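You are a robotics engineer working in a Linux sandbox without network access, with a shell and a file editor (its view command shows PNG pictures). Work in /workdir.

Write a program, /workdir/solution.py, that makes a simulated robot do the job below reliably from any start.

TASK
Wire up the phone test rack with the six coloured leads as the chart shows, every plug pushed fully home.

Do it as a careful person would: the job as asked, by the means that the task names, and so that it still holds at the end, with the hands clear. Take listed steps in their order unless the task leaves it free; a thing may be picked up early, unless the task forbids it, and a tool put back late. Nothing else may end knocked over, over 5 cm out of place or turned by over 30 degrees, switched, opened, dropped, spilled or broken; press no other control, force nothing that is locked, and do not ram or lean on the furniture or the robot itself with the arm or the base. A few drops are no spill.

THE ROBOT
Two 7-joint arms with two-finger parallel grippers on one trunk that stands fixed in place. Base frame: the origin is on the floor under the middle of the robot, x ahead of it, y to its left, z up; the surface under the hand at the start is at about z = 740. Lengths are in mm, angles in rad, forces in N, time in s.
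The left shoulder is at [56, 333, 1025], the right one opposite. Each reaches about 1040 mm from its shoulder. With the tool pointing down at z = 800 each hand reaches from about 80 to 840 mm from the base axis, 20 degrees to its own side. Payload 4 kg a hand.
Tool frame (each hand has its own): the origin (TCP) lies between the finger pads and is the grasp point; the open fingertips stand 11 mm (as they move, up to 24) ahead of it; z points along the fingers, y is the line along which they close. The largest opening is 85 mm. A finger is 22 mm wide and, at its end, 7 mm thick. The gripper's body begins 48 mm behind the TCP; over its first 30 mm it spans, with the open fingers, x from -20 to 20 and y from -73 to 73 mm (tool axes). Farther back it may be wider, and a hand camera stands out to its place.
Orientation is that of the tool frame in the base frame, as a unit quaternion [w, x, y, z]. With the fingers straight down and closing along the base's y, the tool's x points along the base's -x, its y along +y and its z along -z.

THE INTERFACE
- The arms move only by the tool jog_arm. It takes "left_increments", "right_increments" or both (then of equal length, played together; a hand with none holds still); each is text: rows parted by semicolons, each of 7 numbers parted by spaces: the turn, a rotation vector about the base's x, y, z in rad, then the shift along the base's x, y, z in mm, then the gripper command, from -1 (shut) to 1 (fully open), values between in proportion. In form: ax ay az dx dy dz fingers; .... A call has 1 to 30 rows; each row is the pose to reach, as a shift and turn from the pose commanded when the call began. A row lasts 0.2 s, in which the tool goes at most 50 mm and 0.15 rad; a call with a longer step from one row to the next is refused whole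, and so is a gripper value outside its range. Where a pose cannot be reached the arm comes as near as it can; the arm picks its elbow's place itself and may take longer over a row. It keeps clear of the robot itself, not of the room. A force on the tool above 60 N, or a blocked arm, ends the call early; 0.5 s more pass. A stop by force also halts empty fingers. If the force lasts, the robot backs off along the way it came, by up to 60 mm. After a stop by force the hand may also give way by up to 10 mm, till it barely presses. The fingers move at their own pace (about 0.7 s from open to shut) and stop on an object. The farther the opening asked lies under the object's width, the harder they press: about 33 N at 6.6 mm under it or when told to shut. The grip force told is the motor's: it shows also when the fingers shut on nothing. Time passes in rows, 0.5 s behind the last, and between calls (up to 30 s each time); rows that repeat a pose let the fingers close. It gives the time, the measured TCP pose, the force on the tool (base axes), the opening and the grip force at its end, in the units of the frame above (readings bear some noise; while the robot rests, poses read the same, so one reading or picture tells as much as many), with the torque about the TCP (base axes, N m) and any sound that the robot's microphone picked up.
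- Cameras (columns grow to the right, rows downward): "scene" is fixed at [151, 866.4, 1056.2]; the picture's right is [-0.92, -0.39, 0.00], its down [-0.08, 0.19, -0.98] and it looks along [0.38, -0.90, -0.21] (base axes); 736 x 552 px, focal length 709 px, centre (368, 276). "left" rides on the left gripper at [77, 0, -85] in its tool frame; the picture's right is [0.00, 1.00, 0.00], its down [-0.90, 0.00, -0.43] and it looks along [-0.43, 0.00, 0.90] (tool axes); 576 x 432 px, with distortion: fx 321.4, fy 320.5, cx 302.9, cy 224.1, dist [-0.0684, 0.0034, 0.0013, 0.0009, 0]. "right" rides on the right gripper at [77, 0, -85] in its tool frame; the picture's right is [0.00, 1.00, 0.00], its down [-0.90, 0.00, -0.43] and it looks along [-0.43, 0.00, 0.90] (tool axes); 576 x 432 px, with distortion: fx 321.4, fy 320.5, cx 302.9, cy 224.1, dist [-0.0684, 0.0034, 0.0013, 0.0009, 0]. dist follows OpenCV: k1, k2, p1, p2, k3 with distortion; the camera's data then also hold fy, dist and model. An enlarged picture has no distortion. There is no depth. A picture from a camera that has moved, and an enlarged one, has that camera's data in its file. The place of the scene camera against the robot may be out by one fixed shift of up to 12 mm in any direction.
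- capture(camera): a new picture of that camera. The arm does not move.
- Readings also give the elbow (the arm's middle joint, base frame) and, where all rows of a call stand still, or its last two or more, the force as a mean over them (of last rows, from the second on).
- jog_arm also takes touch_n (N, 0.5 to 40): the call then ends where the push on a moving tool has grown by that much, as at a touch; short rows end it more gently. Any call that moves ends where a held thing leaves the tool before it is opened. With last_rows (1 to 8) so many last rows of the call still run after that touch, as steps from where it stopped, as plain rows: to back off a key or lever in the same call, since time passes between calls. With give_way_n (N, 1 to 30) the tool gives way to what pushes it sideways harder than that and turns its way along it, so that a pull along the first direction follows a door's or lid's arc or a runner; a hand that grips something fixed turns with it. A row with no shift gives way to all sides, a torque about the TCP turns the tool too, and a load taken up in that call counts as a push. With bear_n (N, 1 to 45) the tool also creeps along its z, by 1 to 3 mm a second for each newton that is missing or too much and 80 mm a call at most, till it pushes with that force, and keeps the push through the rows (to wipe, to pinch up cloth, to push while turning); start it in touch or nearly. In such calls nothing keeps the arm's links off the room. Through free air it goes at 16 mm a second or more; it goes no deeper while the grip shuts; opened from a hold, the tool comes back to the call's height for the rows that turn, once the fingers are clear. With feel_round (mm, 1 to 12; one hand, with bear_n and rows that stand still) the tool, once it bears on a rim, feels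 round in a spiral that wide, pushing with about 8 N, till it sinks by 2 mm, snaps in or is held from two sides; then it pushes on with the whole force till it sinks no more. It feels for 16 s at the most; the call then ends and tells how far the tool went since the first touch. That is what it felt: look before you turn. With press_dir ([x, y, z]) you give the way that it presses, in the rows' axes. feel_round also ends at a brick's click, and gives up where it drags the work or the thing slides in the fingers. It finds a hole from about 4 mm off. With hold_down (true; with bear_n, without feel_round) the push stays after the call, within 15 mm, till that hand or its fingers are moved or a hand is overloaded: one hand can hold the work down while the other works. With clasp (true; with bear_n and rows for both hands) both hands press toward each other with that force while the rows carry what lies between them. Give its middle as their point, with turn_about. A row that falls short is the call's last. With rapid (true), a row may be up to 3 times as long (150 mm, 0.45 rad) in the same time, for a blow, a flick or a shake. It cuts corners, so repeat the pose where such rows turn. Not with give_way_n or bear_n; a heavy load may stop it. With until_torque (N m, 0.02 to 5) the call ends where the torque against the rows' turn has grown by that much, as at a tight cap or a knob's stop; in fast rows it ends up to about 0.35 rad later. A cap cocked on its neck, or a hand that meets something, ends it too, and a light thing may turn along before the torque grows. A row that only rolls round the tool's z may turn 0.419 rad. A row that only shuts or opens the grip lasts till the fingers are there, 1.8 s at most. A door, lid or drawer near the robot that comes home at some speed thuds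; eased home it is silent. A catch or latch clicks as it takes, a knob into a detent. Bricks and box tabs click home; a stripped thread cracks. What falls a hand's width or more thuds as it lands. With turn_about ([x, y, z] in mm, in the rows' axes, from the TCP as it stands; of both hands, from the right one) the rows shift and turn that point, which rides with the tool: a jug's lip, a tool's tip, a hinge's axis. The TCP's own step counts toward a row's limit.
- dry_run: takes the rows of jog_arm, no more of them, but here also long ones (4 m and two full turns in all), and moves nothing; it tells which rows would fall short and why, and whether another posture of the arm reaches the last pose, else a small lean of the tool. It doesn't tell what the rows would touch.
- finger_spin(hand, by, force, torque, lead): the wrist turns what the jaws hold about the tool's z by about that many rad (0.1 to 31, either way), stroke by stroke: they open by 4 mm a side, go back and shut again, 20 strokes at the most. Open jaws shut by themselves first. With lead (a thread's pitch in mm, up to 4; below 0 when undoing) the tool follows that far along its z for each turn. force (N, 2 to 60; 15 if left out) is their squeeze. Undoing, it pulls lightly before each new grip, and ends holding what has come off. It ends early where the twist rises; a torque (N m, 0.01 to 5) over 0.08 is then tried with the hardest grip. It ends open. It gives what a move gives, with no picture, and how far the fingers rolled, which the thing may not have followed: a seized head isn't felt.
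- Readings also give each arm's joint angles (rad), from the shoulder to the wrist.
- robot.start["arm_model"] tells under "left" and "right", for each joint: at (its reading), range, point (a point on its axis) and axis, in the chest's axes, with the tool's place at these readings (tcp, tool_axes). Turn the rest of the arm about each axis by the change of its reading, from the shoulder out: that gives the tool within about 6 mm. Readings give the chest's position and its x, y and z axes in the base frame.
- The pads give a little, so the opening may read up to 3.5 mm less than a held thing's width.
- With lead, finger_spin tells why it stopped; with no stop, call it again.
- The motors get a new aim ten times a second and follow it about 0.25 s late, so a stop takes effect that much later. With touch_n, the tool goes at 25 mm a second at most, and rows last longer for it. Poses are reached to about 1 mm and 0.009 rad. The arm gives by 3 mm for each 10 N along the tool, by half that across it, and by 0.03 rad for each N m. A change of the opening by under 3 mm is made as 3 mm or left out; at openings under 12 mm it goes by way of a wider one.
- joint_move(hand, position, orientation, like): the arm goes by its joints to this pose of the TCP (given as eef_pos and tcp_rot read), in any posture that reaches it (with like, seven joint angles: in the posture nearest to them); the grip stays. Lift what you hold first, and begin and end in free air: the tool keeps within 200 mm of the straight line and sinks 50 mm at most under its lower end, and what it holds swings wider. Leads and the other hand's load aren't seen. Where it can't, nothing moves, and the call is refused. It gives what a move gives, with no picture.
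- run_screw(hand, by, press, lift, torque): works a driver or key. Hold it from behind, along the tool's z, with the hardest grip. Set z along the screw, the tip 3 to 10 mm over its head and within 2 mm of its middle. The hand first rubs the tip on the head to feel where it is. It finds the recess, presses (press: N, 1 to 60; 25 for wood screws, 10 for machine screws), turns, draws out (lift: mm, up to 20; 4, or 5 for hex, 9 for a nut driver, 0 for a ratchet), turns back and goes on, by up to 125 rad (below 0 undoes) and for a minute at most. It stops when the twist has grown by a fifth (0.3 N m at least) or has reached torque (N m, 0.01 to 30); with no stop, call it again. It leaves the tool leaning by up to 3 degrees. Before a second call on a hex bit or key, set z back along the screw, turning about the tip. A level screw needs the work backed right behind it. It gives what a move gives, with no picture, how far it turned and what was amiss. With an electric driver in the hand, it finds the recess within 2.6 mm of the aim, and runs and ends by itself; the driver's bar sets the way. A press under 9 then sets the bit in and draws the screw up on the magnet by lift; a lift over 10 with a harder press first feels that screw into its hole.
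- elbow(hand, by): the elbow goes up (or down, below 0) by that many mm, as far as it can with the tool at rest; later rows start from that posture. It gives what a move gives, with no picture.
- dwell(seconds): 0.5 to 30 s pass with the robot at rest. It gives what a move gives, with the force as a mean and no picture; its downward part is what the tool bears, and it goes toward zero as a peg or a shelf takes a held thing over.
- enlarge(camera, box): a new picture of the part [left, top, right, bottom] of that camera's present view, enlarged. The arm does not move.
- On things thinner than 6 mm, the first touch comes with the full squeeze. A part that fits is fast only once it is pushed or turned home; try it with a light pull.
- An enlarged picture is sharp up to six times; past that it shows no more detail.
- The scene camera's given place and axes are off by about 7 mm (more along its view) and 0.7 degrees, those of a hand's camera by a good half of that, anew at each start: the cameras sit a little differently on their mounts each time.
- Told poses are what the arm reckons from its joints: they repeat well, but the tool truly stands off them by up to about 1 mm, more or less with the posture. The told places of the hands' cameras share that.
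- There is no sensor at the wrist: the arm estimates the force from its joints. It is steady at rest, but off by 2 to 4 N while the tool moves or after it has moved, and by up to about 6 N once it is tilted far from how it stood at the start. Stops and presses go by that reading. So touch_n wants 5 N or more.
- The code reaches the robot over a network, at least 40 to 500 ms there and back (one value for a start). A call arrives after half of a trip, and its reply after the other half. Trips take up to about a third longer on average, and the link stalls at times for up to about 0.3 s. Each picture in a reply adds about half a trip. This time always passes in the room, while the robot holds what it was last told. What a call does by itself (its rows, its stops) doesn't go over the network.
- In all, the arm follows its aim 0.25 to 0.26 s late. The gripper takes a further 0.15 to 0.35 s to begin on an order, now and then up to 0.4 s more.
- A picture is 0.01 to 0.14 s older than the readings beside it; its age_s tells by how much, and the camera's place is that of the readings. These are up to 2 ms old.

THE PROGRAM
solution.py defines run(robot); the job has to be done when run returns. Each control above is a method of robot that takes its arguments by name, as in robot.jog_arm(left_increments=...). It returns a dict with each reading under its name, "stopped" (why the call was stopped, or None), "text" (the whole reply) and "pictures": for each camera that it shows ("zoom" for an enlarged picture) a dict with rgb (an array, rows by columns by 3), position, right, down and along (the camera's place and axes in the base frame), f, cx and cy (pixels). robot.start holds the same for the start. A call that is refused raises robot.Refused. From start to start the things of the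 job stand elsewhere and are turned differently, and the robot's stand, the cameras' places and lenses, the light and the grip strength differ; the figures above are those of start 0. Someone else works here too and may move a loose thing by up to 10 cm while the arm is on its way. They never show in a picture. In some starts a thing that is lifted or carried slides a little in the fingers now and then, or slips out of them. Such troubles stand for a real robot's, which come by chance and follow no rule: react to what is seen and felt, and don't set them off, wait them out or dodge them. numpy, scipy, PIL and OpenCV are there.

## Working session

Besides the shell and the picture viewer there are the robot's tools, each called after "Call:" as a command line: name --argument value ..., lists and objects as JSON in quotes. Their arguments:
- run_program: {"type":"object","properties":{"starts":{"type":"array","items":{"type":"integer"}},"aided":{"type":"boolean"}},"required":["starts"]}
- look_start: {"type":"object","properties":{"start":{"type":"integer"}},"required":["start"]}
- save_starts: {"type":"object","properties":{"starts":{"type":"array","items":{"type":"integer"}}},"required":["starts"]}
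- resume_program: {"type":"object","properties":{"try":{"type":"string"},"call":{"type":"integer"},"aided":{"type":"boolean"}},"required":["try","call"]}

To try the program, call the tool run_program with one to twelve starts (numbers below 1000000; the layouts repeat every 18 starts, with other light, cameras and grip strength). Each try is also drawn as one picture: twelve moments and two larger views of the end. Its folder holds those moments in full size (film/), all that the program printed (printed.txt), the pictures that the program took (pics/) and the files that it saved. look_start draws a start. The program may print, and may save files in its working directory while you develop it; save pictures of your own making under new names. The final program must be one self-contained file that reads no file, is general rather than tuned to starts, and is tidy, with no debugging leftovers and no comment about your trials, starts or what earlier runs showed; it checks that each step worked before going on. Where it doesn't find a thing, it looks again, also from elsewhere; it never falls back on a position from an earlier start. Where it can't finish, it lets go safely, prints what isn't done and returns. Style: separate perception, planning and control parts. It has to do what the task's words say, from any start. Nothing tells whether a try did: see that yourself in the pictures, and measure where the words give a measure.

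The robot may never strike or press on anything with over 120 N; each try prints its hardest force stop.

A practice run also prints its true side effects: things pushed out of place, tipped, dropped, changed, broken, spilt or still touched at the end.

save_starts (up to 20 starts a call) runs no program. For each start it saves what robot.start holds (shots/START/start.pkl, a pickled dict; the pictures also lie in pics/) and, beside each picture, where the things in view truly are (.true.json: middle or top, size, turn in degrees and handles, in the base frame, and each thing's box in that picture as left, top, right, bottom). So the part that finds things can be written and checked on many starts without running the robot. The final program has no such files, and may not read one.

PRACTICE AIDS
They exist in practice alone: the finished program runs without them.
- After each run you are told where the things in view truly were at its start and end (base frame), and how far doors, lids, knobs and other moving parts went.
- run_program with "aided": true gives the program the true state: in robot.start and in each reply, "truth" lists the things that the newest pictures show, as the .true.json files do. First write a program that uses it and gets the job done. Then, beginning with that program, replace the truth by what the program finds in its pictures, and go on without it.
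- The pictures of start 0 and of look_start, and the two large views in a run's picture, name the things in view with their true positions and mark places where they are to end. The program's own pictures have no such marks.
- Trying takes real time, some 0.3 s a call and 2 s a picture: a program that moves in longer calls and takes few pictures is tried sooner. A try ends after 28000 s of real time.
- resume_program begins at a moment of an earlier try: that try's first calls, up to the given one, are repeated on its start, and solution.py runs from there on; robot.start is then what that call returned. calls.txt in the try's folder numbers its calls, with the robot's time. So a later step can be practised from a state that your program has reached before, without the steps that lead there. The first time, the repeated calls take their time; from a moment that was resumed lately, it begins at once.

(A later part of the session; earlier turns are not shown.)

```bash
cd /workdir && ls && wc -l src/*.py && cat src/a_geometry.py src/b_model.py src/c_views.py
```

```text
base0.py
brief.py
build.py
cal.pkl
cal4035.py
cal5044.py
cal8071.py
close.pkl
dev.py
dev_a.py
dev_cal.py
dev_sur.py
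ed.py
ex1.py
ex2.py
ex3.py
fk.py
gaps.py
keep
lib.py
lib_old.py
mont.py
mounts.pkl
odd.py
off.py
pick.py
pics
post.py
pushes.py
runs
shim.py
shots
show.py
solution.py
src
start0
t1.py
t10.py
t11.py
t12.py
t13.py
t14.py
t15.py
t16.py
t17.py
t18.py
t2.py
t3.py
t4.py
t5.py
t6.py
t7.py
t8.py
t9.py
v
viz.py
   81 src/a_geometry.py
  126 src/b_model.py
   85 src/c_views.py
  146 src/d_rack.py
  224 src/e_leads.py
  223 src/m_planning.py
  395 src/p_control.py
  247 src/r_job.py
 1527 total
"""Wires up the phone test rack: six leads, twelve plugs, each pushed home until it snaps.

Parts: the model of the job, perception, planning, control, and the job itself (run).
Lengths are in mm, angles in rad, forces in N.
"""
from contextlib import suppress
from dataclasses import dataclass
from functools import cache, cached_property

import cv2
import numpy as np
from scipy.optimize import least_squares
from scipy.spatial.transform import Rotation

# ======================================================================================
# Model: geometry helpers, the rack, the plugs, the chart and the gripper
# ======================================================================================

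UP = np.array([0.0, 0.0, 1.0])


def unit(v):
    return v / np.linalg.norm(v, axis=-1, keepdims=True)


def rot(vector):
    return Rotation.from_rotvec(vector).as_matrix()


def rotvec(matrix):
    return Rotation.from_matrix(matrix).as_rotvec()


def heading(yaw, pitch=0.0):
    """Axes (forward, left, up) of a thing that points along yaw, with its nose raised by pitch."""
    return rot([0, 0, yaw]) @ rot([0, -pitch, 0])


def wrap(angle):
    return (angle + np.pi) % (2 * np.pi) - np.pi


def block(xs, ys, zs):
    """All points of a grid."""
    return np.stack(np.meshgrid(xs, ys, zs, indexing="ij"), -1).reshape(-1, 3).astype(float)


@dataclass(eq=False)
class Pose:
    p: np.ndarray
    R: np.ndarray

    def __call__(self, points):
        return np.asarray(points, float) @ self.R.T + self.p

    def __matmul__(self, other):
        return Pose(self(other.p), self.R @ other.R)

    def inverse(self):
        return Pose(-self.R.T @ self.p, self.R.T)

    def shifted(self, shift):
        return Pose(self.p + shift, self.R)

    def nudged(self, change):
        """This pose shifted by change[:3] and turned by change[3:], both in its own axes."""
        return self @ Pose(np.asarray(change[:3], float), rot(change[3:]))

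    @property
    def yaw(self):
        return np.arctan2(self.R[1, 0], self.R[0, 0])

    @property
    def pitch(self):
        return np.arcsin(np.clip(self.R[2, 0], -1, 1))


def between(start, goal, share):
    """The pose at this share of the straight way from start to goal."""
    return Pose(start.p + share * (goal.p - start.p), rot(share * rotvec(goal.R @ start.R.T)) @ start.R)


# Rack frame: the origin lies in the devices' common front plane, at the height of the sockets;
# x goes into the devices, y to the left, z up.
BENCH_Z = 740.0
BENCH_FRONT = -289.0
SOCKET_HEIGHT = 45.0
DEVICES = {  # left edge, right edge, depth, top
    "supply": (382, 309, 122, 49), "blue phone": (293, 220, 143, 8), "red phone": (203, 130, 143, 8),
    "hub": (111, -72, 90, 27), "meter": (-86, -178, 78, 51), "jig": (-193, -292, 120, 24),
    "speaker": (-307, -386, 80, 90),
}
SOCKETS = {  # place along the rack, kind of plug
    "supply": (345.3, "barrel"), "blue phone": (255.2, "slim"), "red phone": (165.2, "slim"),
    "hub 12 V": (89.2, "barrel"), "hub 1": (43.1, "wide"), "hub 2": (-2.0, "wide"), "hub 3": (-47.1, "wide"),
    "meter in": (-108.1, "slim"), "meter out": (-154.1, "wide"), "jig USB": (-217.0, "slim"),
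    "jig audio": (-265.0, "jack"), "speaker": (-344.8, "jack"),
}
CHART = {
    "black": ("supply", "hub 12 V"), "blue": ("blue phone", "hub 1"), "red": ("red phone", "hub 2"),
    "white": ("hub 3", "meter in"), "yellow": ("meter out", "jig USB"), "green": ("jig audio", "speaker"),
}


@dataclass(frozen=True)
class Kind:
    """A kind of plug. Plug frame: origin on the axis at the body's front, x towards the metal nose."""
    width: float
    height: float
    round: bool
    nose: tuple      # length, width and height of the metal part
    mouth: tuple     # inner width and height of its socket's rim


KINDS = {
    "wide": Kind(16.0, 9.2, False, (9.0, 12.0, 4.5), (13.3, 5.8)),
    "slim": Kind(12.5, 8.3, False, (7.0, 8.4, 3.0), (9.7, 3.7)),
    "barrel": Kind(11.0, 11.0, True, (9.0, 5.5, 5.5), (6.7, 6.7)),
    "jack": Kind(9.0, 9.0, True, (13.0, 3.5, 3.5), (4.6, 4.6)),
}
CORD = Kind(9.0, 3.6, True, (0, 0, 0), (0, 0))      # a stretch of cord, with room for its bends
RIM_WIDTH = 0.6
BODY_LENGTH = 24.0
SLEEVE_END = -33.0      # the tapered sleeve runs from the body's back to here
CORD_RADIUS = 1.8


def rack_boxes():
    """The low and high corners of the devices and of the plate that they stand on."""
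    boxes = [((0, right, -SOCKET_HEIGHT), (depth, left, top)) for left, right, depth, top in DEVICES.values()]
    return boxes + [((-3, -420, -SOCKET_HEIGHT), (200, 420, 6 - SOCKET_HEIGHT))]


def socket_place(name):
    return np.array([0.0, SOCKETS[name][0], 0.0])


def socket_colour(name):
    return next(colour for colour, ends in CHART.items() if name in ends)


def other_end(name):
    return next(other for other in CHART[socket_colour(name)] if other != name)


def socket_kind(name):
    return KINDS[SOCKETS[name][1]]


def ring(x, radius):
    angles = np.linspace(0, 2 * np.pi, 32, endpoint=False)
    return np.column_stack([np.full(32, x), radius * np.cos(angles), radius * np.sin(angles)])


@cache
def plug_parts(kind):
    """Corner points of a plug's convex parts: its body, its sleeve and the first of its cord."""
    edge = 1.2 if kind.round else 1.7
    if kind.round:
        radius = kind.width / 2
        back = [ring(edge - BODY_LENGTH - edge * np.sin(a), radius - edge + edge * np.cos(a))
                for a in np.linspace(0, np.pi / 2, 4)]
        body = np.vstack([ring(0, radius)] + back)
    else:
        ball = np.vstack([ring(edge * np.sin(a), edge * np.cos(a))[::2] for a in np.linspace(-np.pi / 2, np.pi / 2, 9)])
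        half = np.array([BODY_LENGTH, kind.width, kind.height]) / 2
        body = ball + np.where(ball >= 0, 1, -1) * (half - edge) - [half[0], 0, 0]
    sleeve = np.vstack([ring(-BODY_LENGTH, 3.3), ring(SLEEVE_END, 2.4)])
    cord = np.vstack([ring(SLEEVE_END + 1, CORD_RADIUS + 0.3), ring(SLEEVE_END - 12, CORD_RADIUS + 1.5)])
    return body, sleeve, cord


# The gripper, in the tool frame.
FULL_OPENING = 85.0
FINGER_WIDTH = 22.0
FINGER_THICKNESS = 6.5
WRIST_SETBACK = 310.0
LEAN = 0.30      # the hand leans back from the rack by this much
SHOULDERS = {"left": (56.0, 333.0, 1025.0), "right": (56.0, -333.0, 1025.0)}


def fingertip_reach(opening):
    """How far the fingertips stand ahead of the TCP; the linkage swings them forward as they shut."""
    return np.interp(opening, [0, 14, 30, 50, 70, 85], [24.1, 24.0, 23.3, 20.8, 16.2, 11.0])


def finger_corner(side, opening):
    """The outer corner of a finger's rounded tip, as it shows in the hand camera."""
    return np.array([FINGER_WIDTH / 2, side * (opening / 2 + FINGER_THICKNESS), fingertip_reach(opening) - 2.9])


def tool_axes(axes, lean):
    """The tool's axes for a hand that faces along the given axes and leans back."""
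    return axes @ rot([0, -lean, 0]) @ np.diag([-1.0, 1.0, -1.0])


@cache
def gripper_points(opening):
    """Points on the gripper's outside, from the fingertips to the wrist, with the camera."""
    tip, gap = fingertip_reach(opening), opening / 2
    sections = np.array([      # z, and the half widths along x and y
        (-200, 48, 48), (-90, 42, 48), (-78, 20, 52 + gap / 2), (-48, 20, 52 + gap / 2),
        (tip - 38, 19, gap + 24), (tip - 25, 11, gap + 16), (tip - 22, 11, gap + 7), (tip, 11, gap + 7)])
    points = [[sx * np.interp(z, *sections[:, :2].T), sy * np.interp(z, *sections[:, ::2].T), z]
              for z in np.r_[np.arange(tip, -90, -5.0), np.arange(-90, -200, -12.0)]
              for sx in (-1, 0, 1) for sy in (-1, -0.5, 0.5, 1)]
    return np.array(points + [[x, y, z] for x in (50, 100) for y in (-25, 25) for z in (-70, -115)])

# ======================================================================================
# Perception: pictures
# ======================================================================================

class View:
    """A picture and the camera that took it. mount corrects the camera's told place."""

    def __init__(self, picture, mount=np.zeros(6)):
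        self.picture = picture  #dbg
        self.rgb = np.asarray(picture["rgb"], np.float32)
        axes = np.column_stack([picture["right"], picture["down"], picture["along"]])
        self.told = Pose(np.array(picture["position"], float), Rotation.from_matrix(axes).as_matrix())
        self.pose = self.told.nudged(mount)
        self.focal = np.array([picture["f"], picture.get("fy", picture["f"])])
        self.centre = np.array([picture["cx"], picture["cy"]]) - 0.5
        self.dist = picture.get("dist")

    @cached_property
    def balanced(self):
        """The picture over the bench's grey."""
        return self.rgb / bench_grey(self.rgb)

    def gripper_mask(self):
        """1 where the hand's own fingers may show in the picture."""
        mask = np.zeros(self.rgb.shape[:2], np.float32)
        for side in (-1, 1):
            corners = [[x, side * (self.opening / 2 + y), fingertip_reach(self.opening) + z] for x in (-13, 13)
                       for y, z in ((-1.5, 1), (9, 1), (28, -25), (28, -50), (-1.5, -50))]
            cv2.fillConvexPoly(mask, cv2.convexHull(np.int32(self.project(self.tool(corners)))), 1.0)
        return mask

    def project(self, points, camera=None):
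        camera = camera or self.pose
        local = (points - camera.p) @ camera.R
        xy = local[..., :2] / np.maximum(local[..., 2:], 1.0)
        if self.dist is not None:
            k1, k2, p1, p2, _ = self.dist
            x, y = xy[..., 0], xy[..., 1]
            r = np.minimum(x * x + y * y, 3.0)
            radial = 1 + k1 * r + k2 * r * r
            xy = np.stack([x * radial + 2 * p1 * x * y + p2 * (r + 2 * x * x),
                           y * radial + p1 * (r + 2 * y * y) + 2 * p2 * x * y], -1)
        return xy * self.focal + self.centre

    def inside(self, uv, margin=0.0):
        height, width = self.rgb.shape[:2]
        return ((uv[..., 0] >= margin) & (uv[..., 0] <= width - 1 - margin)
                & (uv[..., 1] >= margin) & (uv[..., 1] <= height - 1 - margin))

    def sample(self, uv, image=None):
        """Picture values at a two-dimensional array of pixel places."""
        uv = uv.astype(np.float32)
        return cv2.remap(self.rgb if image is None else image, uv[..., 0], uv[..., 1], cv2.INTER_LINEAR,
                         borderMode=cv2.BORDER_REPLICATE)

    def warp(self, points, image=None):
        """Picture values at a grid of points in space, and where the grid is in view."""
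        uv = self.project(points)
        return self.sample(uv, image), self.inside(uv, 1.0)


def ramp(values, low, high):
    return np.clip((values - low) / (high - low), 0, 1)


def bench_grey(rgb):
    """The colour in which the grey bench shows in a picture that it fills for a good part."""
    pixels = rgb.reshape(-1, 3)[::7]
    plain = pixels[np.ptp(pixels, axis=1) < 0.3 * pixels.max(axis=1)]
    level = plain.mean(axis=1)
    lit = plain[level > 0.6 * np.percentile(level, 85)]
    return np.median(lit, axis=0)


HUES = {"red": (0, 14), "orange": (26, 10), "yellow": (47, 12), "green": (130, 35), "blue": (220, 25)}


def hue_strength(relative, colour):
    """How strongly (0 to 1) each pixel has the colour; relative is the picture over the bench's grey."""
    hue, saturation, value = cv2.split(cv2.cvtColor(relative.astype(np.float32), cv2.COLOR_RGB2HSV))
    middle, reach = HUES[colour]
    off = np.abs((hue - middle + 180) % 360 - 180)
    return ramp(off, 1.4 * reach, 0.8 * reach) * ramp(saturation, 0.15, 0.42) * ramp(value, 0.12, 0.25)
```

```bash
cd /workdir && cat src/e_leads.py
```

```text
# ======================================================================================
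# Perception: leads and plugs
# ======================================================================================

MAP_LEVEL = 4.0 - SOCKET_HEIGHT
PLUG_MIDDLE = Pose(np.array([-BODY_LENGTH / 2, 0.0, 0.0]), np.eye(3))
LYING = (3.0, 3.0, 0.5, 0.03, 0.03, 0.15)      # how loosely a plug's pose is known on the bench,
GRIPPED = (1.5, 0.4, 1.0, 0.03, 0.06, 0.02)    # in the fingers
SEATED = (3.0, 1.0, 0.4, 0.03, 0.03, 0.04)     # and in a socket
CONTRASTS = {  # mixes of red, green and blue in which a lead stands out from all else
    "black": (-0.33, -0.33, -0.33), "white": (0.2, 0.3, 0.5), "red": (1.0, -1.0, 0.0),
    "yellow": (0.0, 1.0, -1.0), "green": (-0.6, 1.0, -0.4), "blue": (-0.5, -0.5, 1.0),
}


@dataclass(eq=False)
class Plug:
    colour: str
    kind: Kind
    pose: Pose
    match: float = 0.0      # the share of its outline that the picture bore out
    crowded: bool = False   # whether a loose lead lies where the fingertips would land

    @property
    def middle(self):
        return self.pose(PLUG_MIDDLE.p)


def outline(view, pose, kind, spacing):
    """Points (plug frame) on the outline of a plug's body and sleeve, and their outward normals in the picture."""
    hulls = []
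    for part in plug_parts(kind):
        uv = view.project(pose(part))
        order = cv2.convexHull(uv.astype(np.float32), returnPoints=False).ravel()
        order = np.r_[order, order[0]]
        sides = np.diff(uv[order], axis=0)
        hulls.append((part[order], uv[order], unit(sides[:, ::-1] * [1, -1] + 1e-9)))
    points, normals = [], []
    for own in hulls[:2]:
        corners, uv, outward = own
        lengths = np.r_[0, np.cumsum(np.linalg.norm(np.diff(uv, axis=0), axis=1))]
        along = np.arange(spacing / 2, lengths[-1], spacing)
        samples = np.column_stack([np.interp(along, lengths, values) for values in corners.T])
        at = view.project(pose(samples))
        free = np.all([np.einsum("pci,ci->pc", at[:, None] - other[1][:-1], other[2]).max(axis=1) > 0.6 * spacing
                       for other in hulls if other is not own], axis=0)
        points.append(samples[free])
        normals.append(outward[np.searchsorted(lengths, along) - 1][free])
    return np.vstack(points), np.vstack(normals)


def find_edges(view, image, uv, normals, reach):
    """Along each normal, how many pixels away the image falls most steeply, and how steeply."""
    steps = np.arange(-np.ceil(reach) - 1, np.ceil(reach) + 1.1, 0.5)
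    profiles = view.sample(uv[:, None] + steps[:, None] * normals[:, None], image)
    fall, steps = (profiles[:, :-2] - profiles[:, 2:]), steps[1:-1]
    peaks = np.where((fall[:, 1:-1] >= fall[:, :-2]) & (fall[:, 1:-1] > fall[:, 2:]), fall[:, 1:-1], 0)
    best, rows = (peaks * np.exp(-(steps[1:-1] / reach) ** 2)).argmax(axis=1), np.arange(len(uv))
    before, at, after = (fall[rows, best + k] for k in range(3))
    fine = np.clip((before - after) / (2 * np.minimum(before - 2 * at + after, -1e-6)), -1, 1)
    return steps[best + 1] + 0.5 * fine, peaks[rows, best] * view.inside(uv, 2.0)


def fit_plug(view, plug, spread, gripped=False):
    """The plug laid on its outline in the picture. spread says how far it may be from where it is thought:
    along, across and up, and in roll, pitch and yaw. The pads hide the flanks of a gripped plug."""
    def placed(change):
        return (plug.pose @ PLUG_MIDDLE).nudged(change) @ PLUG_MIDDLE.inverse()

    image = cv2.GaussianBlur(view.balanced @ np.float32(CONTRASTS[plug.colour]), (0, 0), 1.0)
    pixels_per_mm = view.focal[0] / ((plug.pose.p - view.pose.p) @ view.pose.R[:, 2])
    stiffness, change = np.asarray(spread, float) ** -2.0, np.zeros(6)
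    for reach in (3.0, 2.0, 1.2, 0.8, 0.6):
        points, normals = outline(view, placed(change), plug.kind, 0.8 * pixels_per_mm)
        if gripped:
            free = (np.abs(points[:, 1]) < plug.kind.width / 2 - 0.7) | (points[:, 0] > -2.0)
            points, normals = points[free], normals[free]
        uv = view.project(placed(change)(points))
        offsets, falls = find_edges(view, image, uv, normals, max(reach * pixels_per_mm, 1.5))
        offsets, weights = offsets / pixels_per_mm, ramp(falls, 0.008, max(0.4 * np.percentile(falls, 75), 0.02))
        slopes = np.column_stack([((view.project(placed(change + nudge)(points)) - uv) * normals).sum(axis=1)
                                  for nudge in 1e-4 * np.eye(6)]) / (1e-4 * pixels_per_mm)
        step = np.zeros(6)
        for scale in np.array([1.0, 0.7, 0.5, 0.35, 0.35]) * reach:
            trust = weights / (1 + ((offsets - slopes @ step) / scale) ** 2) ** 2 / 0.4 ** 2
            step = np.linalg.solve((slopes.T * trust) @ slopes + np.diag(stiffness),
                                   (slopes.T * trust) @ offsets - stiffness * change)
        change = change + step
    fuzzy = 0.5 * (plug.colour == "white")      # its shaded edges are as grey as the bench
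    on_edge = np.abs(offsets - slopes @ step) < 0.2 + max(fuzzy, 0.7 / pixels_per_mm)
    return Plug(plug.colour, plug.kind, placed(change), float(np.mean(weights * on_edge)))


@cache
def plug_stencil(kind, yaw, reach=30):
    """A filter (1 mm cells) that gives 1 for a plug of this heading with its middle at the centre."""
    cells = np.stack(np.meshgrid(*[np.arange(-reach, reach + 1.0)] * 2, indexing="ij"), -1)
    x, y = np.moveaxis(cells @ heading(yaw)[:2, :2], -1, 0)
    ahead, aside = np.abs(x) - BODY_LENGTH / 2, np.abs(y) - kind.width / 2
    behind = (x < 0) & (ahead > 3) & (ahead < 15)
    parts = [((ahead < -0.5) & (aside < -0.5), 0.65), (behind & (np.abs(y) < 2), 0.35),
             (behind & (np.abs(y) > 4) & (np.abs(y) < 8), -0.3), ((ahead < 0) & (aside > 2) & (aside < 5), -0.4),
             ((x > 0) & (ahead > 2) & (ahead < 15) & (aside < 0), -0.3)]
    return sum(part * weight / part.sum() for part, weight in parts).astype(np.float32)


def likely_poses(patch, place, kind):
    """Rough poses of a plug that would explain the blob in the middle of a patch of a colour's map."""
    yaws = np.radians(np.arange(-180, 180, 7.5))
    scores = np.array([cv2.matchTemplate(patch, plug_stencil(kind, yaw), cv2.TM_CCORR) for yaw in yaws])
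    least = max(0.45, scores.max() - 0.15)
    while scores.max() > least:
        turn, row, column = np.unravel_index(scores.argmax(), scores.shape)
        middle = np.r_[place + [row, column] - scores.shape[1] // 2, kind.height / 2 - SOCKET_HEIGHT]
        for glare in (0.0, 4.0):      # a shining nose can pass for part of the body
            yield Pose(middle, heading(yaws[turn])).nudged([BODY_LENGTH / 2 - glare, 0, 0, 0, 0, 0])
        scores[np.abs(wrap(yaws - yaws[turn])) < 0.6] = 0


def long_parts(layer):
    """A colour's map without specks such as glints and scraps of shadow."""
    solid = cv2.morphologyEx(np.uint8(layer > 0.5), cv2.MORPH_OPEN, np.ones((2, 2)))
    _, labels, boxes, _ = cv2.connectedComponentsWithStats(solid)
    return np.float32(solid * (np.hypot(boxes[:, cv2.CC_STAT_WIDTH], boxes[:, cv2.CC_STAT_HEIGHT]) > 35)[labels])


class Scan:
    """What a picture from above shows on the bench, as maps of 1 mm cells in the rack's frame.
    What lies in the given boxes, the rack and the plugs in it, is left out."""

    def __init__(self, view, rack, boxes):
        self.view, self.rack, self.eye = view, rack, rack.inverse()(view.pose.p)
        self.corner = np.round(self.eye[:2]) - [260, 230]
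        cells = np.stack(np.meshgrid(np.arange(421.0), np.arange(461.0), indexing="ij"), -1) + self.corner
        points = rack(np.dstack([cells, np.full(cells.shape[:2], MAP_LEVEL)]))
        picture, self.seen = view.warp(points)
        self.seen &= (view.warp(points, view.gripper_mask())[0] == 0) & (cells[..., 0] > BENCH_FRONT + 8)
        blank = np.uint8(~self.seen)
        for low, high in boxes:
            corners = self.cells(block(*np.column_stack([low - 2, high + 2])))
            cv2.fillConvexPoly(blank, cv2.convexHull(np.int32(np.round(corners[:, ::-1]))), 1)
        picture[blank > 0] = bench_grey(view.rgb)
        bench = cv2.medianBlur(np.uint8(picture), 61) + np.float32(1)
        relative = np.where(blank[..., None], 1, picture / bench)
        self.layers = {colour: hue_strength(relative, colour) for colour in CHART if colour in HUES}
        headroom = np.minimum(250 / bench.max(axis=2) - 1, 0.2).clip(0.04)
        self.layers["white"] = ramp(relative.min(axis=2) - 1, 0.3 * headroom, headroom)
        self.layers["black"] = ramp(relative.max(axis=2), 0.7, 0.5) * ramp(np.ptp(relative, axis=2), 0.25, 0.15)

    def cords(self, colours, besides):
        """The map of the leads of these colours, without one plug and the first of its cord."""
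        total = np.zeros(self.seen.shape, np.float32)
        for colour in colours:
            layer = long_parts(self.layers[colour])
            if colour == besides.colour:
                half = besides.kind.width / 2 + 3
                own = besides.pose([[x, side * y, z] for x, y in ((16, half), (-26, half), (-70, 12))
                                    for side in (-1, 1) for z in (-4, 5)])
                cv2.fillConvexPoly(layer, cv2.convexHull(np.int32(self.cells(own)[:, ::-1])), 0.0)
            total = np.maximum(total, layer)
        return total

    def cells(self, points):
        """Where in the maps points show (rack frame), also those that stand above the bench."""
        rays = points - self.eye
        return self.eye[:2] + rays[..., :2] * (MAP_LEVEL - self.eye[2]) / rays[..., 2:] - self.corner

    def cover(self, layer, points):
        """For each set of points (rack frame), the share that a map covers."""
        cells = self.cells(points)[..., ::-1]
        values = self.view.sample(cells.reshape(-1, *cells.shape[-2:]), np.float32(layer))
        return values.mean(axis=-1).reshape(cells.shape[:-2])

    def plugs(self, colour):
        """The plugs of this colour that lie in full view on the bench (rack frame), the clearest first."""
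        layer = np.float32(self.layers[colour])
        thick = cv2.GaussianBlur(layer, (0, 0), 3.0)
        candidates, found = [], []
        while thick.max() > 0.6 and len(candidates) < 60:
            row, column = np.unravel_index(thick.argmax(), thick.shape)
            cv2.circle(thick, (int(column), int(row)), 18, 0, -1)
            patch = cv2.getRectSubPix(layer, (85, 85), (float(column), float(row)))
            for kind in {socket_kind(name) for name in CHART[colour]}:
                candidates += [fit_plug(self.view, Plug(colour, kind, self.rack @ pose), LYING)
                               for pose in likely_poses(patch, self.corner + [row, column], kind)]
        for plug in candidates:
            plug.pose = self.rack.inverse() @ plug.pose
            plug.match *= 1.0 if next(self.follow_cord(plug), None) else 0.7
        for plug in sorted(candidates, key=lambda plug: -plug.match):
            if plug.match > 0.5 and all(np.linalg.norm(plug.middle - other.middle) > 15 for other in found):
                found.append(plug)
        return [plug for plug in found if self.shows(plug)]

    def follow_cord(self, plug):
        """Poses on a plug's cord, 5 mm apart, from its sleeve backwards and each facing the plug."""
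        layer = self.layers[plug.colour]
        pose, turns = plug.pose.nudged([SLEEVE_END + 5, 0, 0, 0, 0, 0]), np.linspace(-0.4, 0.4, 9)
        for _ in range(24):
            ways = [Pose(pose.p, heading(pose.yaw + turn)) for turn in turns]
            cover = self.cover(layer, np.array([way(block(np.arange(-14, -2), [-1, 0, 1], [0])) for way in ways]))
            if cover.max() < 0.35:
                return
            pose = ways[np.argmax(cover - 0.1 * np.abs(turns))].nudged([-5, 0, 0, 0, 0, 0])
            yield pose

    def shows(self, plug):
        cells = np.int32(self.cells(plug.pose([[x, y, 0] for x in (1, -36) for y in (-11, 11)])))
        return np.all((cells >= 0) & (cells < self.seen.shape)) and self.seen[tuple(cells.T)].all()


def find_seated(view, rack, name, expected):
    """The plug that belongs in this socket as the picture shows it there, relative to its home, or None.
    Less of its outline will do where it is expected."""
    colour, kind = socket_colour(name), socket_kind(name)
    home = rack @ Pose(socket_place(name), np.eye(3))
    plug = max((fit_plug(view, Plug(colour, kind, home.shifted(-gap * rack.R[:, 0])), SEATED) for gap in (0, 3, 6, 9)),
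               key=lambda plug: plug.match)
    keep(view, "seated", plug)  #dbg
    plug.pose = home.inverse() @ plug.pose
    say(" seated", name, round(plug.match, 2), desc(plug.pose))  #dbg
    entered = plug.pose.p[0] > -kind.nose[0] and np.abs(plug.pose.p[1:]).max() < 2.5
    return plug if entered and plug.match > (0.35 if expected else 0.45) else None
```

```bash
cd /workdir && cat src/m_planning.py src/r_job.py
```

```text
# ======================================================================================
# Planning (all in the rack's frame)
# ======================================================================================

GRIP_POINT = -13.5      # where along a plug the fingertips' middle goes
JAW_SLACK = 5.0         # how much wider than a plug the fingers come down
TIP_CLEARANCE = 0.8
PUSH_SAG = 0.05         # the hand loses this much of its lean under a firm push
MOST_SETBACKS = 10      # tries at one socket before it is given up


def hand_for(rack, *alongs):
    """The hand for work at these places along the rack: the nearer one, unless the other waits there."""
    if max(alongs) > 130 or min(alongs) < -130:
        return "left" if np.mean(alongs) > 0 else "right"
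    return "left" if rack([0, np.mean(alongs), 0])[1] > 0 else "right"


def grasp_for(plug, lean, turned=False):
    """The tool's pose for taking a plug off the bench; turned, the hand faces the plug's cord."""
    axes = tool_axes(heading(plug.pose.yaw + np.pi * turned), lean)
    tip = plug.pose([GRIP_POINT, 0, 0])
    lifted = max(0.0, tip[2] + SOCKET_HEIGHT - plug.kind.height / 2 - 1.5)
    tip[2] = TIP_CLEARANCE + FINGER_WIDTH / 2 * abs(np.sin(lean)) + lifted - SOCKET_HEIGHT
    return Pose(tip - fingertip_reach(plug.kind.width) * axes[:, 2], axes)


def seated_boxes(name):
    along, half = SOCKETS[name][0], socket_kind(name).width / 2
    return [((-BODY_LENGTH, along - half, -6), (0, along + half, 6)),
            ((SLEEVE_END - 10, along - 4, -6), (0, along + 4, 4))]


def obstacles(plugged):
    """Boxes (low and high corner) that the gripper must not meet: the devices and the plugs in them."""
    return np.array(rack_boxes() + [box for name in plugged for box in seated_boxes(name)], float)


def room(points, boxes):
    """For each set of points, the least distance to any of the boxes."""
    points = points[..., None, :]
    gaps = np.maximum(np.maximum(boxes[:, 0] - points, points - boxes[:, 1]), 0)
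    return np.linalg.norm(gaps, axis=-1).min(axis=(-1, -2))


def facing_of(tool):
    return np.arctan2(-tool.R[0, 1], tool.R[1, 1])


def within_reach(hand, tool):
    """Whether the arm takes this pose at ease and stays off the wall to the rack's right."""
    wrist = tool([0, 0, -WRIST_SETBACK])
    stretch = np.linalg.norm(hand.rack(wrist) - SHOULDERS[hand.name])
    return 255 < stretch < 685 and abs(facing_of(tool)) < 1.9 and wrist[1] > -450


def plan_look_down(hand, place):
    """The tool's pose for a picture of a place from as nearly straight above as the arm reaches."""
    for lean, back in ((-0.25, 0), (-0.12, 35), (0.0, 70)):
        axes = tool_axes(np.eye(3), lean)
        tool = Pose(np.array([place[0] - back, place[1], 236]) - axes @ hand.camera_seat.p, axes)
        if within_reach(hand, tool):
            break
    return tool


def can_push(tool, kind):
    """Whether the gripper stays off the devices in this pose, also as it sags under the push."""
    sagged = tool.nudged([0, 0, 0, 0, PUSH_SAG, 0])
    return room(sagged(gripper_points(kind.width)), np.array(rack_boxes(), float)) > 0.5


def tail_of(name):
    return np.array([SLEEVE_END, SOCKETS[name][0]])


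def hanging_colours(plugged):
    return {socket_colour(name) for name in plugged}


def landing_points(kind):
    """Where, beside a plug on the bench (its frame), a cord would get under the fingertips."""
    beside = kind.width / 2 + np.arange(2.0, JAW_SLACK / 2 + FINGER_THICKNESS + 1, 1.5)
    return block(np.arange(-26, -4, 2), np.r_[-beside, beside], [2 - kind.height / 2])


def shaft_points(kind):
    """The space above a plug (its frame) in which a hanging cord would get between the fingers."""
    half = (kind.width + JAW_SLACK) / 2 + FINGER_THICKNESS
    return block(np.arange(-34, 9, 3), np.linspace(-half, half, 11), [8, 25, 42])


@dataclass(eq=False)
class Approach:
    """How to take a plug: come down at an offset from it, so as to push hanging cords aside on the way to it."""
    lean: float
    turned: bool
    offset: np.ndarray
    direct: bool        # whether the plug can go into its socket from this grasp


def plan_approach(hand, scan, plug, plugged, socket=None):
    """The best way to take a plug, if possible one that leads straight into the socket, or None."""
    boxes, points = obstacles(plugged), gripper_points(plug.kind.width + JAW_SLACK)
    offsets = block(np.arange(-48, 49, 4), np.arange(-48, 49, 4), [0])
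    cords = scan.cords(hanging_colours(plugged), besides=plug)
    crossed = scan.cover(cords, plug.pose(shaft_points(plug.kind)) + offsets[:, None])
    offsets = offsets[np.argsort(3000 * crossed + np.linalg.norm(offsets, axis=1))[:120]]
    grasps = [(lean, turned, False) for lean in (0.0, 0.15, -0.15, 0.3, -0.3, 0.45, -0.45, 0.6)
              for turned in (False, True)]
    if socket:
        home = Plug(plug.colour, plug.kind, Pose(socket_place(socket), np.eye(3)))
        grasps = [(lean, False, True) for lean in (LEAN, 0.22, 0.38, 0.15, 0.08)
                  if can_push(grasp_for(home, lean), plug.kind)] + grasps
    for lean, turned, direct in grasps:
        grasp = grasp_for(plug, lean, turned)
        if not within_reach(hand, grasp) or room(grasp(points), boxes) < 3:
            continue
        for offset in offsets:
            path = np.array([offset * share + UP * height for share, height in
                             ((0.33, 12), (0.67, 12), (1, 12), (1, 25), (1, 40), (1, 55))])
            if within_reach(hand, grasp.shifted(offset)) and room(grasp(points) + path[:, None], boxes).min() > 3:
                return Approach(lean, turned, offset, direct)
    return None


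def plan_tug(hand, scan, plug, plugged):
    """A stretch of a plug's cord by which to draw the plug out of a tight place, with the way to it, or None."""
    others = scan.cords(set(CHART) - {plug.colour}, besides=plug)
    for pose in list(scan.follow_cord(plug))[1::2]:
        front = np.r_[pose([-GRIP_POINT, 0, 0])[:2], CORD_RADIUS - SOCKET_HEIGHT]
        stretch = Plug(plug.colour, CORD, Pose(front, pose.R))
        under, beside = (stretch.pose(block(np.arange(-26, 0, 2), across, [0]))
                         for across in (range(-9, 10), (-9, -6, 6, 9)))
        if scan.cover(others, under) < 0.02 and scan.cover(scan.layers[plug.colour], beside) < 0.1:
            approach = plan_approach(hand, scan, stretch, plugged)
            if approach:
                return stretch, approach
    return None


@cache
def blocking_sockets(plug):
    """The sockets in which a plug would bar the fingers' way down to this one."""
    points = grasp_for(plug, LEAN)(gripper_points(plug.kind.width + JAW_SLACK))
    way = np.vstack([points + UP * height for height in (0, 20, 40)])
    return {name for name in SOCKETS if room(way, np.array(seated_boxes(name), float)) < 5}


def overhangs(socket, middles):
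    """Whether the cord from this socket would hang over plugs with their middles at these places."""
    return (np.abs(middles[..., 1] - SOCKETS[socket][0]) < 35) & (middles[..., 0] > -140)


def rest_poses(scan, plug, grasp, socket, plugged, avoid):
    """Poses on the bench for a plug that the tool holds as in grasp, the best first: facing the rack, near,
    clear of cords, with no hanging cord on the way there, and away from the places in avoid."""
    facing = facing_of(grasp)
    yaw = plug.pose.yaw + np.clip(facing - plug.pose.yaw, -1.5, 1.5) - facing
    lying = Pose(np.zeros(3), heading(yaw)) @ PLUG_MIDDLE.inverse()
    middles = block(np.arange(-190, -70, 7), plug.middle[1] + np.arange(-112, 113, 7),
                    [plug.kind.height / 2 - SOCKET_HEIGHT])
    wanted = block(np.arange(-38, 18, 3), np.arange(-21, 22, 3), [0, 20])
    taken = scan.cords(CHART, besides=plug) + ~scan.seen * np.float32(0.1)
    costs = 3000 * scan.cover(taken, lying(wanted) + middles[:, None])
    costs += np.linalg.norm(middles - plug.middle, axis=1) + 0.5 * np.maximum(-130 - middles[:, 0], 0)
    tip = grasp([0, 0, fingertip_reach(plug.kind.width)])
    ways = middles + lying(plug.pose.inverse()(tip)) - tip
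    fingers = tip + block((-11, 0, 11), (-14, -7, 0, 7, 14), (15, 40))
    swept = np.concatenate([fingers + share * ways[:, None] for share in np.linspace(0.1, 1, 10)], axis=1)
    hanging = scan.cords(hanging_colours(plugged), besides=plug)
    costs += 150 * np.linalg.norm(ways, axis=1) * scan.cover(hanging, swept)
    costs += sum(4 * overhangs(name, middles) for name in SOCKETS if name != socket)
    costs += sum(200 * (np.linalg.norm(middles[:, :2] - place[:2], axis=1) < 20) for place in avoid)
    for name in set(CHART[plug.colour]) & set(plugged):
        costs += 1000 * (np.linalg.norm(middles[:, :2] - tail_of(name), axis=1) > 260)
    return [lying.shifted(middle) for middle in middles[np.argsort(costs)[:150]]]


def plan_rest(hand, scan, plug, grasp, socket, plugged, avoid):
    """The best of the rest poses in which the hand can lay the plug down and take it again, or None."""
    boxes, shut, opened = obstacles(plugged), gripper_points(plug.kind.width), gripper_points(plug.kind.width + 12)
    for rest in rest_poses(scan, plug, grasp, socket, plugged, avoid):
        goal = rest @ plug.pose.inverse() @ grasp
        tools = [goal] + [grasp_for(Plug(plug.colour, plug.kind, rest), 0.22)] * int(abs(rest.yaw) < 1)
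        way = np.array([between(grasp, goal, share)(shut) + UP * 8 for share in np.arange(0.1, 1, 0.1)])
        if (all(within_reach(hand, tool) and room(tool(opened), boxes) > 6 for tool in tools)
                and room(way, boxes).min() > 1):
            return rest
    return None


def pairings(loose, plugged):
    """Each loose plug with the open socket that it belongs in. Where both ends are alike, left goes to left."""
    for colour, ends in CHART.items():
        for kind in dict.fromkeys(socket_kind(name) for name in ends):
            sockets = [name for name in ends if name not in plugged and socket_kind(name) == kind]
            plugs = [plug for plug in loose if plug.colour == colour and plug.kind == kind]
            clearest = sorted(plugs, key=lambda plug: -plug.match)[:len(sockets)]
            yield from zip(sorted(clearest, key=lambda plug: -plug.middle[1]), sockets)


def buries(plug, socket, loose):
    """How many other loose plugs would be out of the fingers' reach once this plug is in the socket."""
    return sum(socket in blocking_sockets(other) for other in loose if other is not plug)


def next_step(loose, plugged, setbacks, deferred):
    """The plug and socket to do next, or None: from right to left, unless that would bury another plug.
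    Deferred sockets come last."""
    pairs = list(pairings(loose, plugged))
    waiting = [plug for plug, _ in pairs]

    def cost(pair):
        plug, socket = pair
        overhung = sum(overhangs(socket, other.middle) for other in waiting if other is not plug)
        order = 0.6 * (len(CHART) - list(CHART).index(plug.colour)) + 0.1 * (socket == CHART[plug.colour][0])
        hindrance = 20 * buries(plug, socket, waiting) + 2 * overhung + 8 * plug.crowded
        return socket in deferred, order + hindrance + 1.5 * setbacks[socket]

    return min((pair for pair in pairs if setbacks[pair[1]] < MOST_SETBACKS), key=cost, default=None)


# ======================================================================================
# The job
# ======================================================================================

SURVEY_SPOTS = {"left": (70, 270), "right": (-90, -290)}
SEARCH_SPOTS = (0, 130, -130, 260, -260, 400, -400)
CHECK_GROUPS = (("supply",), ("blue phone", "red phone"), ("hub 12 V", "hub 1", "hub 2"),
                ("hub 3", "meter in"), ("meter out", "jig USB"), ("jig audio", "speaker"))
HOME_GAP = 2.0      # a plug whose body shows farther than this from the device's face isn't home


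class Job:
    """Keeps track of the leads and works through the chart."""

    def __init__(self, robot):
        self.rig = Rig(robot)
        self.hand = None
        self.loose = []
        self.plugged = set()
        self.setbacks = dict.fromkeys(SOCKETS, 0)
        self.misses = dict.fromkeys(SOCKETS, 0)
        self.bad_places = {name: [] for name in SOCKETS}
        self.hemmed_in = set()      # sockets whose plug had something in the fingers' way
        self.deferred = set()       # sockets whose plug can't be got at till something else has moved

    def open_sockets(self):
        return [name for name in SOCKETS if name not in self.plugged]

    def use(self, name):
        """Makes this hand the working one; the other waits out of the way."""
        if self.hand is not None and self.hand.name != name:
            park(self.hand)
        self.hand = self.rig.hands[name]
        return self.hand

    def use_hand_for(self, *alongs):
        return self.use(hand_for(self.hand.rack, *alongs))

    def prepare(self):
        """Finds the rack and calibrates both hands against it. Returns whether it did."""
        hands = list(self.rig.hands.values())
        rack = locate_rack(hands)
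        if rack is None:
            return False
        for hand in hands:
            hand.rack = rack
            set_posture(hand)
            park(hand)
        return any(self.survey(aside) for aside in (0, 22, -22, 40))

    def survey(self, aside):
        """Calibrates each hand and looks over its half of the bench. Returns whether they agree on the rack."""
        for name, spots in SURVEY_SPOTS.items():
            if not calibrate(self.use(name), aside):
                return False
            for along in spots:
                self.scan(-115, along, 200)
        left, right = self.rig.hands.values()
        return np.linalg.norm(left.rack.p - right.rack.p) < 4.0

    def scan(self, back, along, half_width=170):
        """Looks down on a place and notes the loose plugs that show there. A plug that is missed at the edge of
        the picture is kept in mind until a look from right above."""
        view = look_down(self.hand, [back, along, -SOCKET_HEIGHT], half_width)
        scan = Scan(view, self.hand.rack, obstacles(self.plugged))
        keep(scan.view, "survey")  #dbg
        for plug in filter(scan.shows, self.loose):
            plug.match = 0.0
        self.loose = [plug for plug in self.loose if plug.match or np.linalg.norm(plug.middle[:2] - (back, along)) > 75]
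        lying = set(CHART) - hanging_colours(self.plugged)
        for colour in {socket_colour(name) for name in self.open_sockets()}:
            for plug in scan.plugs(colour):
                cords = scan.cords(lying - {colour}, besides=plug)
                plug.crowded = bool(scan.cover(cords, plug.pose(landing_points(plug.kind))) > 0.04)
                self.forget(plug)
                self.loose.append(plug)
        return scan

    def forget(self, plug):
        self.loose = [other for other in self.loose if np.linalg.norm(other.middle - plug.middle) > 12]

    def next_step(self):
        return next_step(self.loose, self.plugged, self.setbacks, self.deferred)

    def choose(self):
        """The next plug, its socket and a scan from above it, or None."""
        for looks in range(6):
            step = self.next_step()
            if step is None:
                return None
            plug, socket = step
            hand = self.use_hand_for(plug.middle[1], SOCKETS[socket][0])
            scan = self.scan(min(plug.middle[0], -60), plug.middle[1])
            steps = [self.next_step()] if looks < 2 else pairings(self.loose, self.plugged)
            for other, socket in filter(None, steps):
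                same = other.colour == plug.colour and np.linalg.norm(other.middle - plug.middle) < 30
                at_hand = looks >= 2 or hand_for(hand.rack, other.middle[1], SOCKETS[socket][0]) == hand.name
                if same and at_hand and scan.shows(other):
                    return other, socket, scan
        return None

    def search(self):
        """Looks all over the bench for the plugs of open sockets. Returns whether there is one to work on."""
        wanted = [SOCKETS[name][0] for name in self.open_sockets() if self.setbacks[name] < MOST_SETBACKS]
        for back in (-80, -190) if wanted else ():
            for along in sorted(SEARCH_SPOTS, key=lambda along: np.abs(np.subtract(wanted, along)).min()):
                self.use_hand_for(along)
                self.scan(back, along)
                if self.next_step():
                    return True
        return False

    def work_on(self, plug, socket, scan):
        """One try at getting a plug into its socket, or else to a better place on the bench."""
        hand = self.hand
        say(plug.colour, socket, round(plug.match, 2), plug.crowded, desc(plug.pose), self.rig.readings["time_s"], hand.name[0])  #dbg
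        waiting = [other for other, _ in pairings(self.loose, self.plugged)]
        too_soon = buries(plug, socket, waiting) and not self.setbacks[socket]
        approach = plan_approach(hand, scan, plug, self.plugged, None if too_soon else socket)
        say(" ", approach)  #dbg
        tug = plan_tug(hand, scan, plug, self.plugged) if approach is None or socket in self.hemmed_in else None
        if not tug and not approach:
            self.setbacks[socket] += socket in self.deferred
            self.deferred.add(socket)
            return
        self.hemmed_in.discard(socket)
        self.deferred.clear()
        if tug:
            self.draw_out(scan, plug, socket, *tug)
        else:
            self.pick_up(scan, plug, socket, approach)
        self.setbacks[socket] += socket not in self.plugged

    def pick_up(self, scan, plug, socket, approach):
        """Takes a plug by its body and, if the grasp will do, goes on to the socket."""
        hand = self.hand
        seen = look_closely(hand, plug) if hover(hand, plug, approach) else None
        if seen and seen.kind != plug.kind:
            socket = other_end(socket)
        if seen is None or socket in self.plugged:
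            rise(hand)
            return
        held, landed = take(hand, seen, approach)
        if landed > 1.8 or not holds(hand, seen.kind):
            self.bad_places[socket].append(seen.middle)
            approach.direct = False
        if not 6 < hand.opening < seen.kind.width + JAW_SLACK - 1:
            if landed > 4:
                self.hemmed_in.add(socket)
            hand.grip(seen.kind.width + JAW_SLACK)
            withdraw(hand, approach)
        elif not approach.direct:
            self.put_aside(scan, seen, held, socket, 14.0)
        else:
            withdraw(hand, approach)
            self.plug_in(scan, seen, held, socket)

    def plug_in(self, scan, plug, held, socket):
        """Puts the held plug into the socket, or else back on the bench; plug tells how it lay."""
        hand = self.hand
        presented = holds(hand, plug.kind) and present(hand, held, socket)
        if presented and insert(hand, *presented, plug.kind, feel=self.misses[socket] > 0):
            let_go(hand, plug.kind)
            self.forget(plug)
            if self.rig.snapped:
                self.plugged.add(socket)
            else:
                self.check([socket], doubted=True)
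            return
        self.misses[socket] += bool(presented)
        back_off(hand)
        if hand.opening > 1:
            self.put_aside(scan, plug, held, socket, CARRY_HEIGHT)

    def draw_out(self, scan, plug, socket, stretch, approach):
        """Draws a plug that the fingers can't get at into the open by a stretch of its cord."""
        hand = self.hand
        say(" * TUG", stretch.middle.round(), approach.lean, approach.turned, approach.offset)  #dbg
        if not hover(hand, stretch, approach):
            rise(hand)
            return
        take(hand, stretch, approach)
        if 1 < hand.opening < 7.5:
            self.bad_places[socket].append(plug.middle)
            self.put_aside(scan, plug, hand.pose.inverse() @ hand.rack @ plug.pose, socket, 8.0)
        else:
            hand.grip(CORD.width + JAW_SLACK)
            withdraw(hand, approach)

    def put_aside(self, scan, plug, held, socket, lift):
        """Lays the held plug down where it is easy to take; plug tells how it lay."""
        grasp = plug.pose @ held.inverse()
        rest = plan_rest(self.hand, scan, plug, grasp, socket, self.plugged, self.bad_places[socket]) or plug.pose
        say(" aside", desc(rest))  #dbg
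        lay_down(self.hand, held, plug.kind, rest, lift)
        self.forget(plug)
        self.loose.append(Plug(plug.colour, plug.kind, rest))

    def check(self, names, doubted=False):
        """Looks at neighbouring sockets from above, pushes home what stands out or is doubted,
        and notes which are plugged."""
        places = [SOCKETS[name][0] for name in names]
        hand = self.use_hand_for(*places)
        for pushes_left in (2, 1, 0):
            view = look_down(hand, [-22, np.mean(places), 0], np.ptp(places) * 0.6 + 50)
            seated = {name: find_seated(view, hand.rack, name, name in self.plugged) for name in names}
            standing = {name: plug for name, plug in seated.items() if plug and (doubted or plug.pose.p[0] < -HOME_GAP)}
            if not standing or not pushes_left:
                break
            for name, plug in standing.items():
                push_from_behind(hand, name, max(0.0, -plug.pose.p[0]))
            doubted = False
        self.plugged -= set(names)
        self.plugged |= {name for name, plug in seated.items() if plug and name not in standing}

    def wire(self):
        """Works till a last look at all sockets finds every plug home, or nothing more can be done."""
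        checked = False
        for _ in range(100):
            step = self.choose()
            if step:
                self.work_on(*step)
                checked = False
            elif not checked:
                for names in CHECK_GROUPS:
                    self.check(names)
                checked = True
            elif not self.search():
                return


def run(robot):
    job = Job(robot)
    try:
        if job.prepare():
            job.wire()
        else:
            print("The rack could not be located.")
    except robot.Refused as refusal:
        print("A move was refused:", refusal)
    for hand in job.rig.hands.values():
        if hand.rack is not None:
            retire(hand)
    missing = [f"{socket_colour(name)} lead in {name}" for name in job.open_sockets()]
    print("Not done: " + ", ".join(missing) if missing else "All twelve plugs are home.")
```

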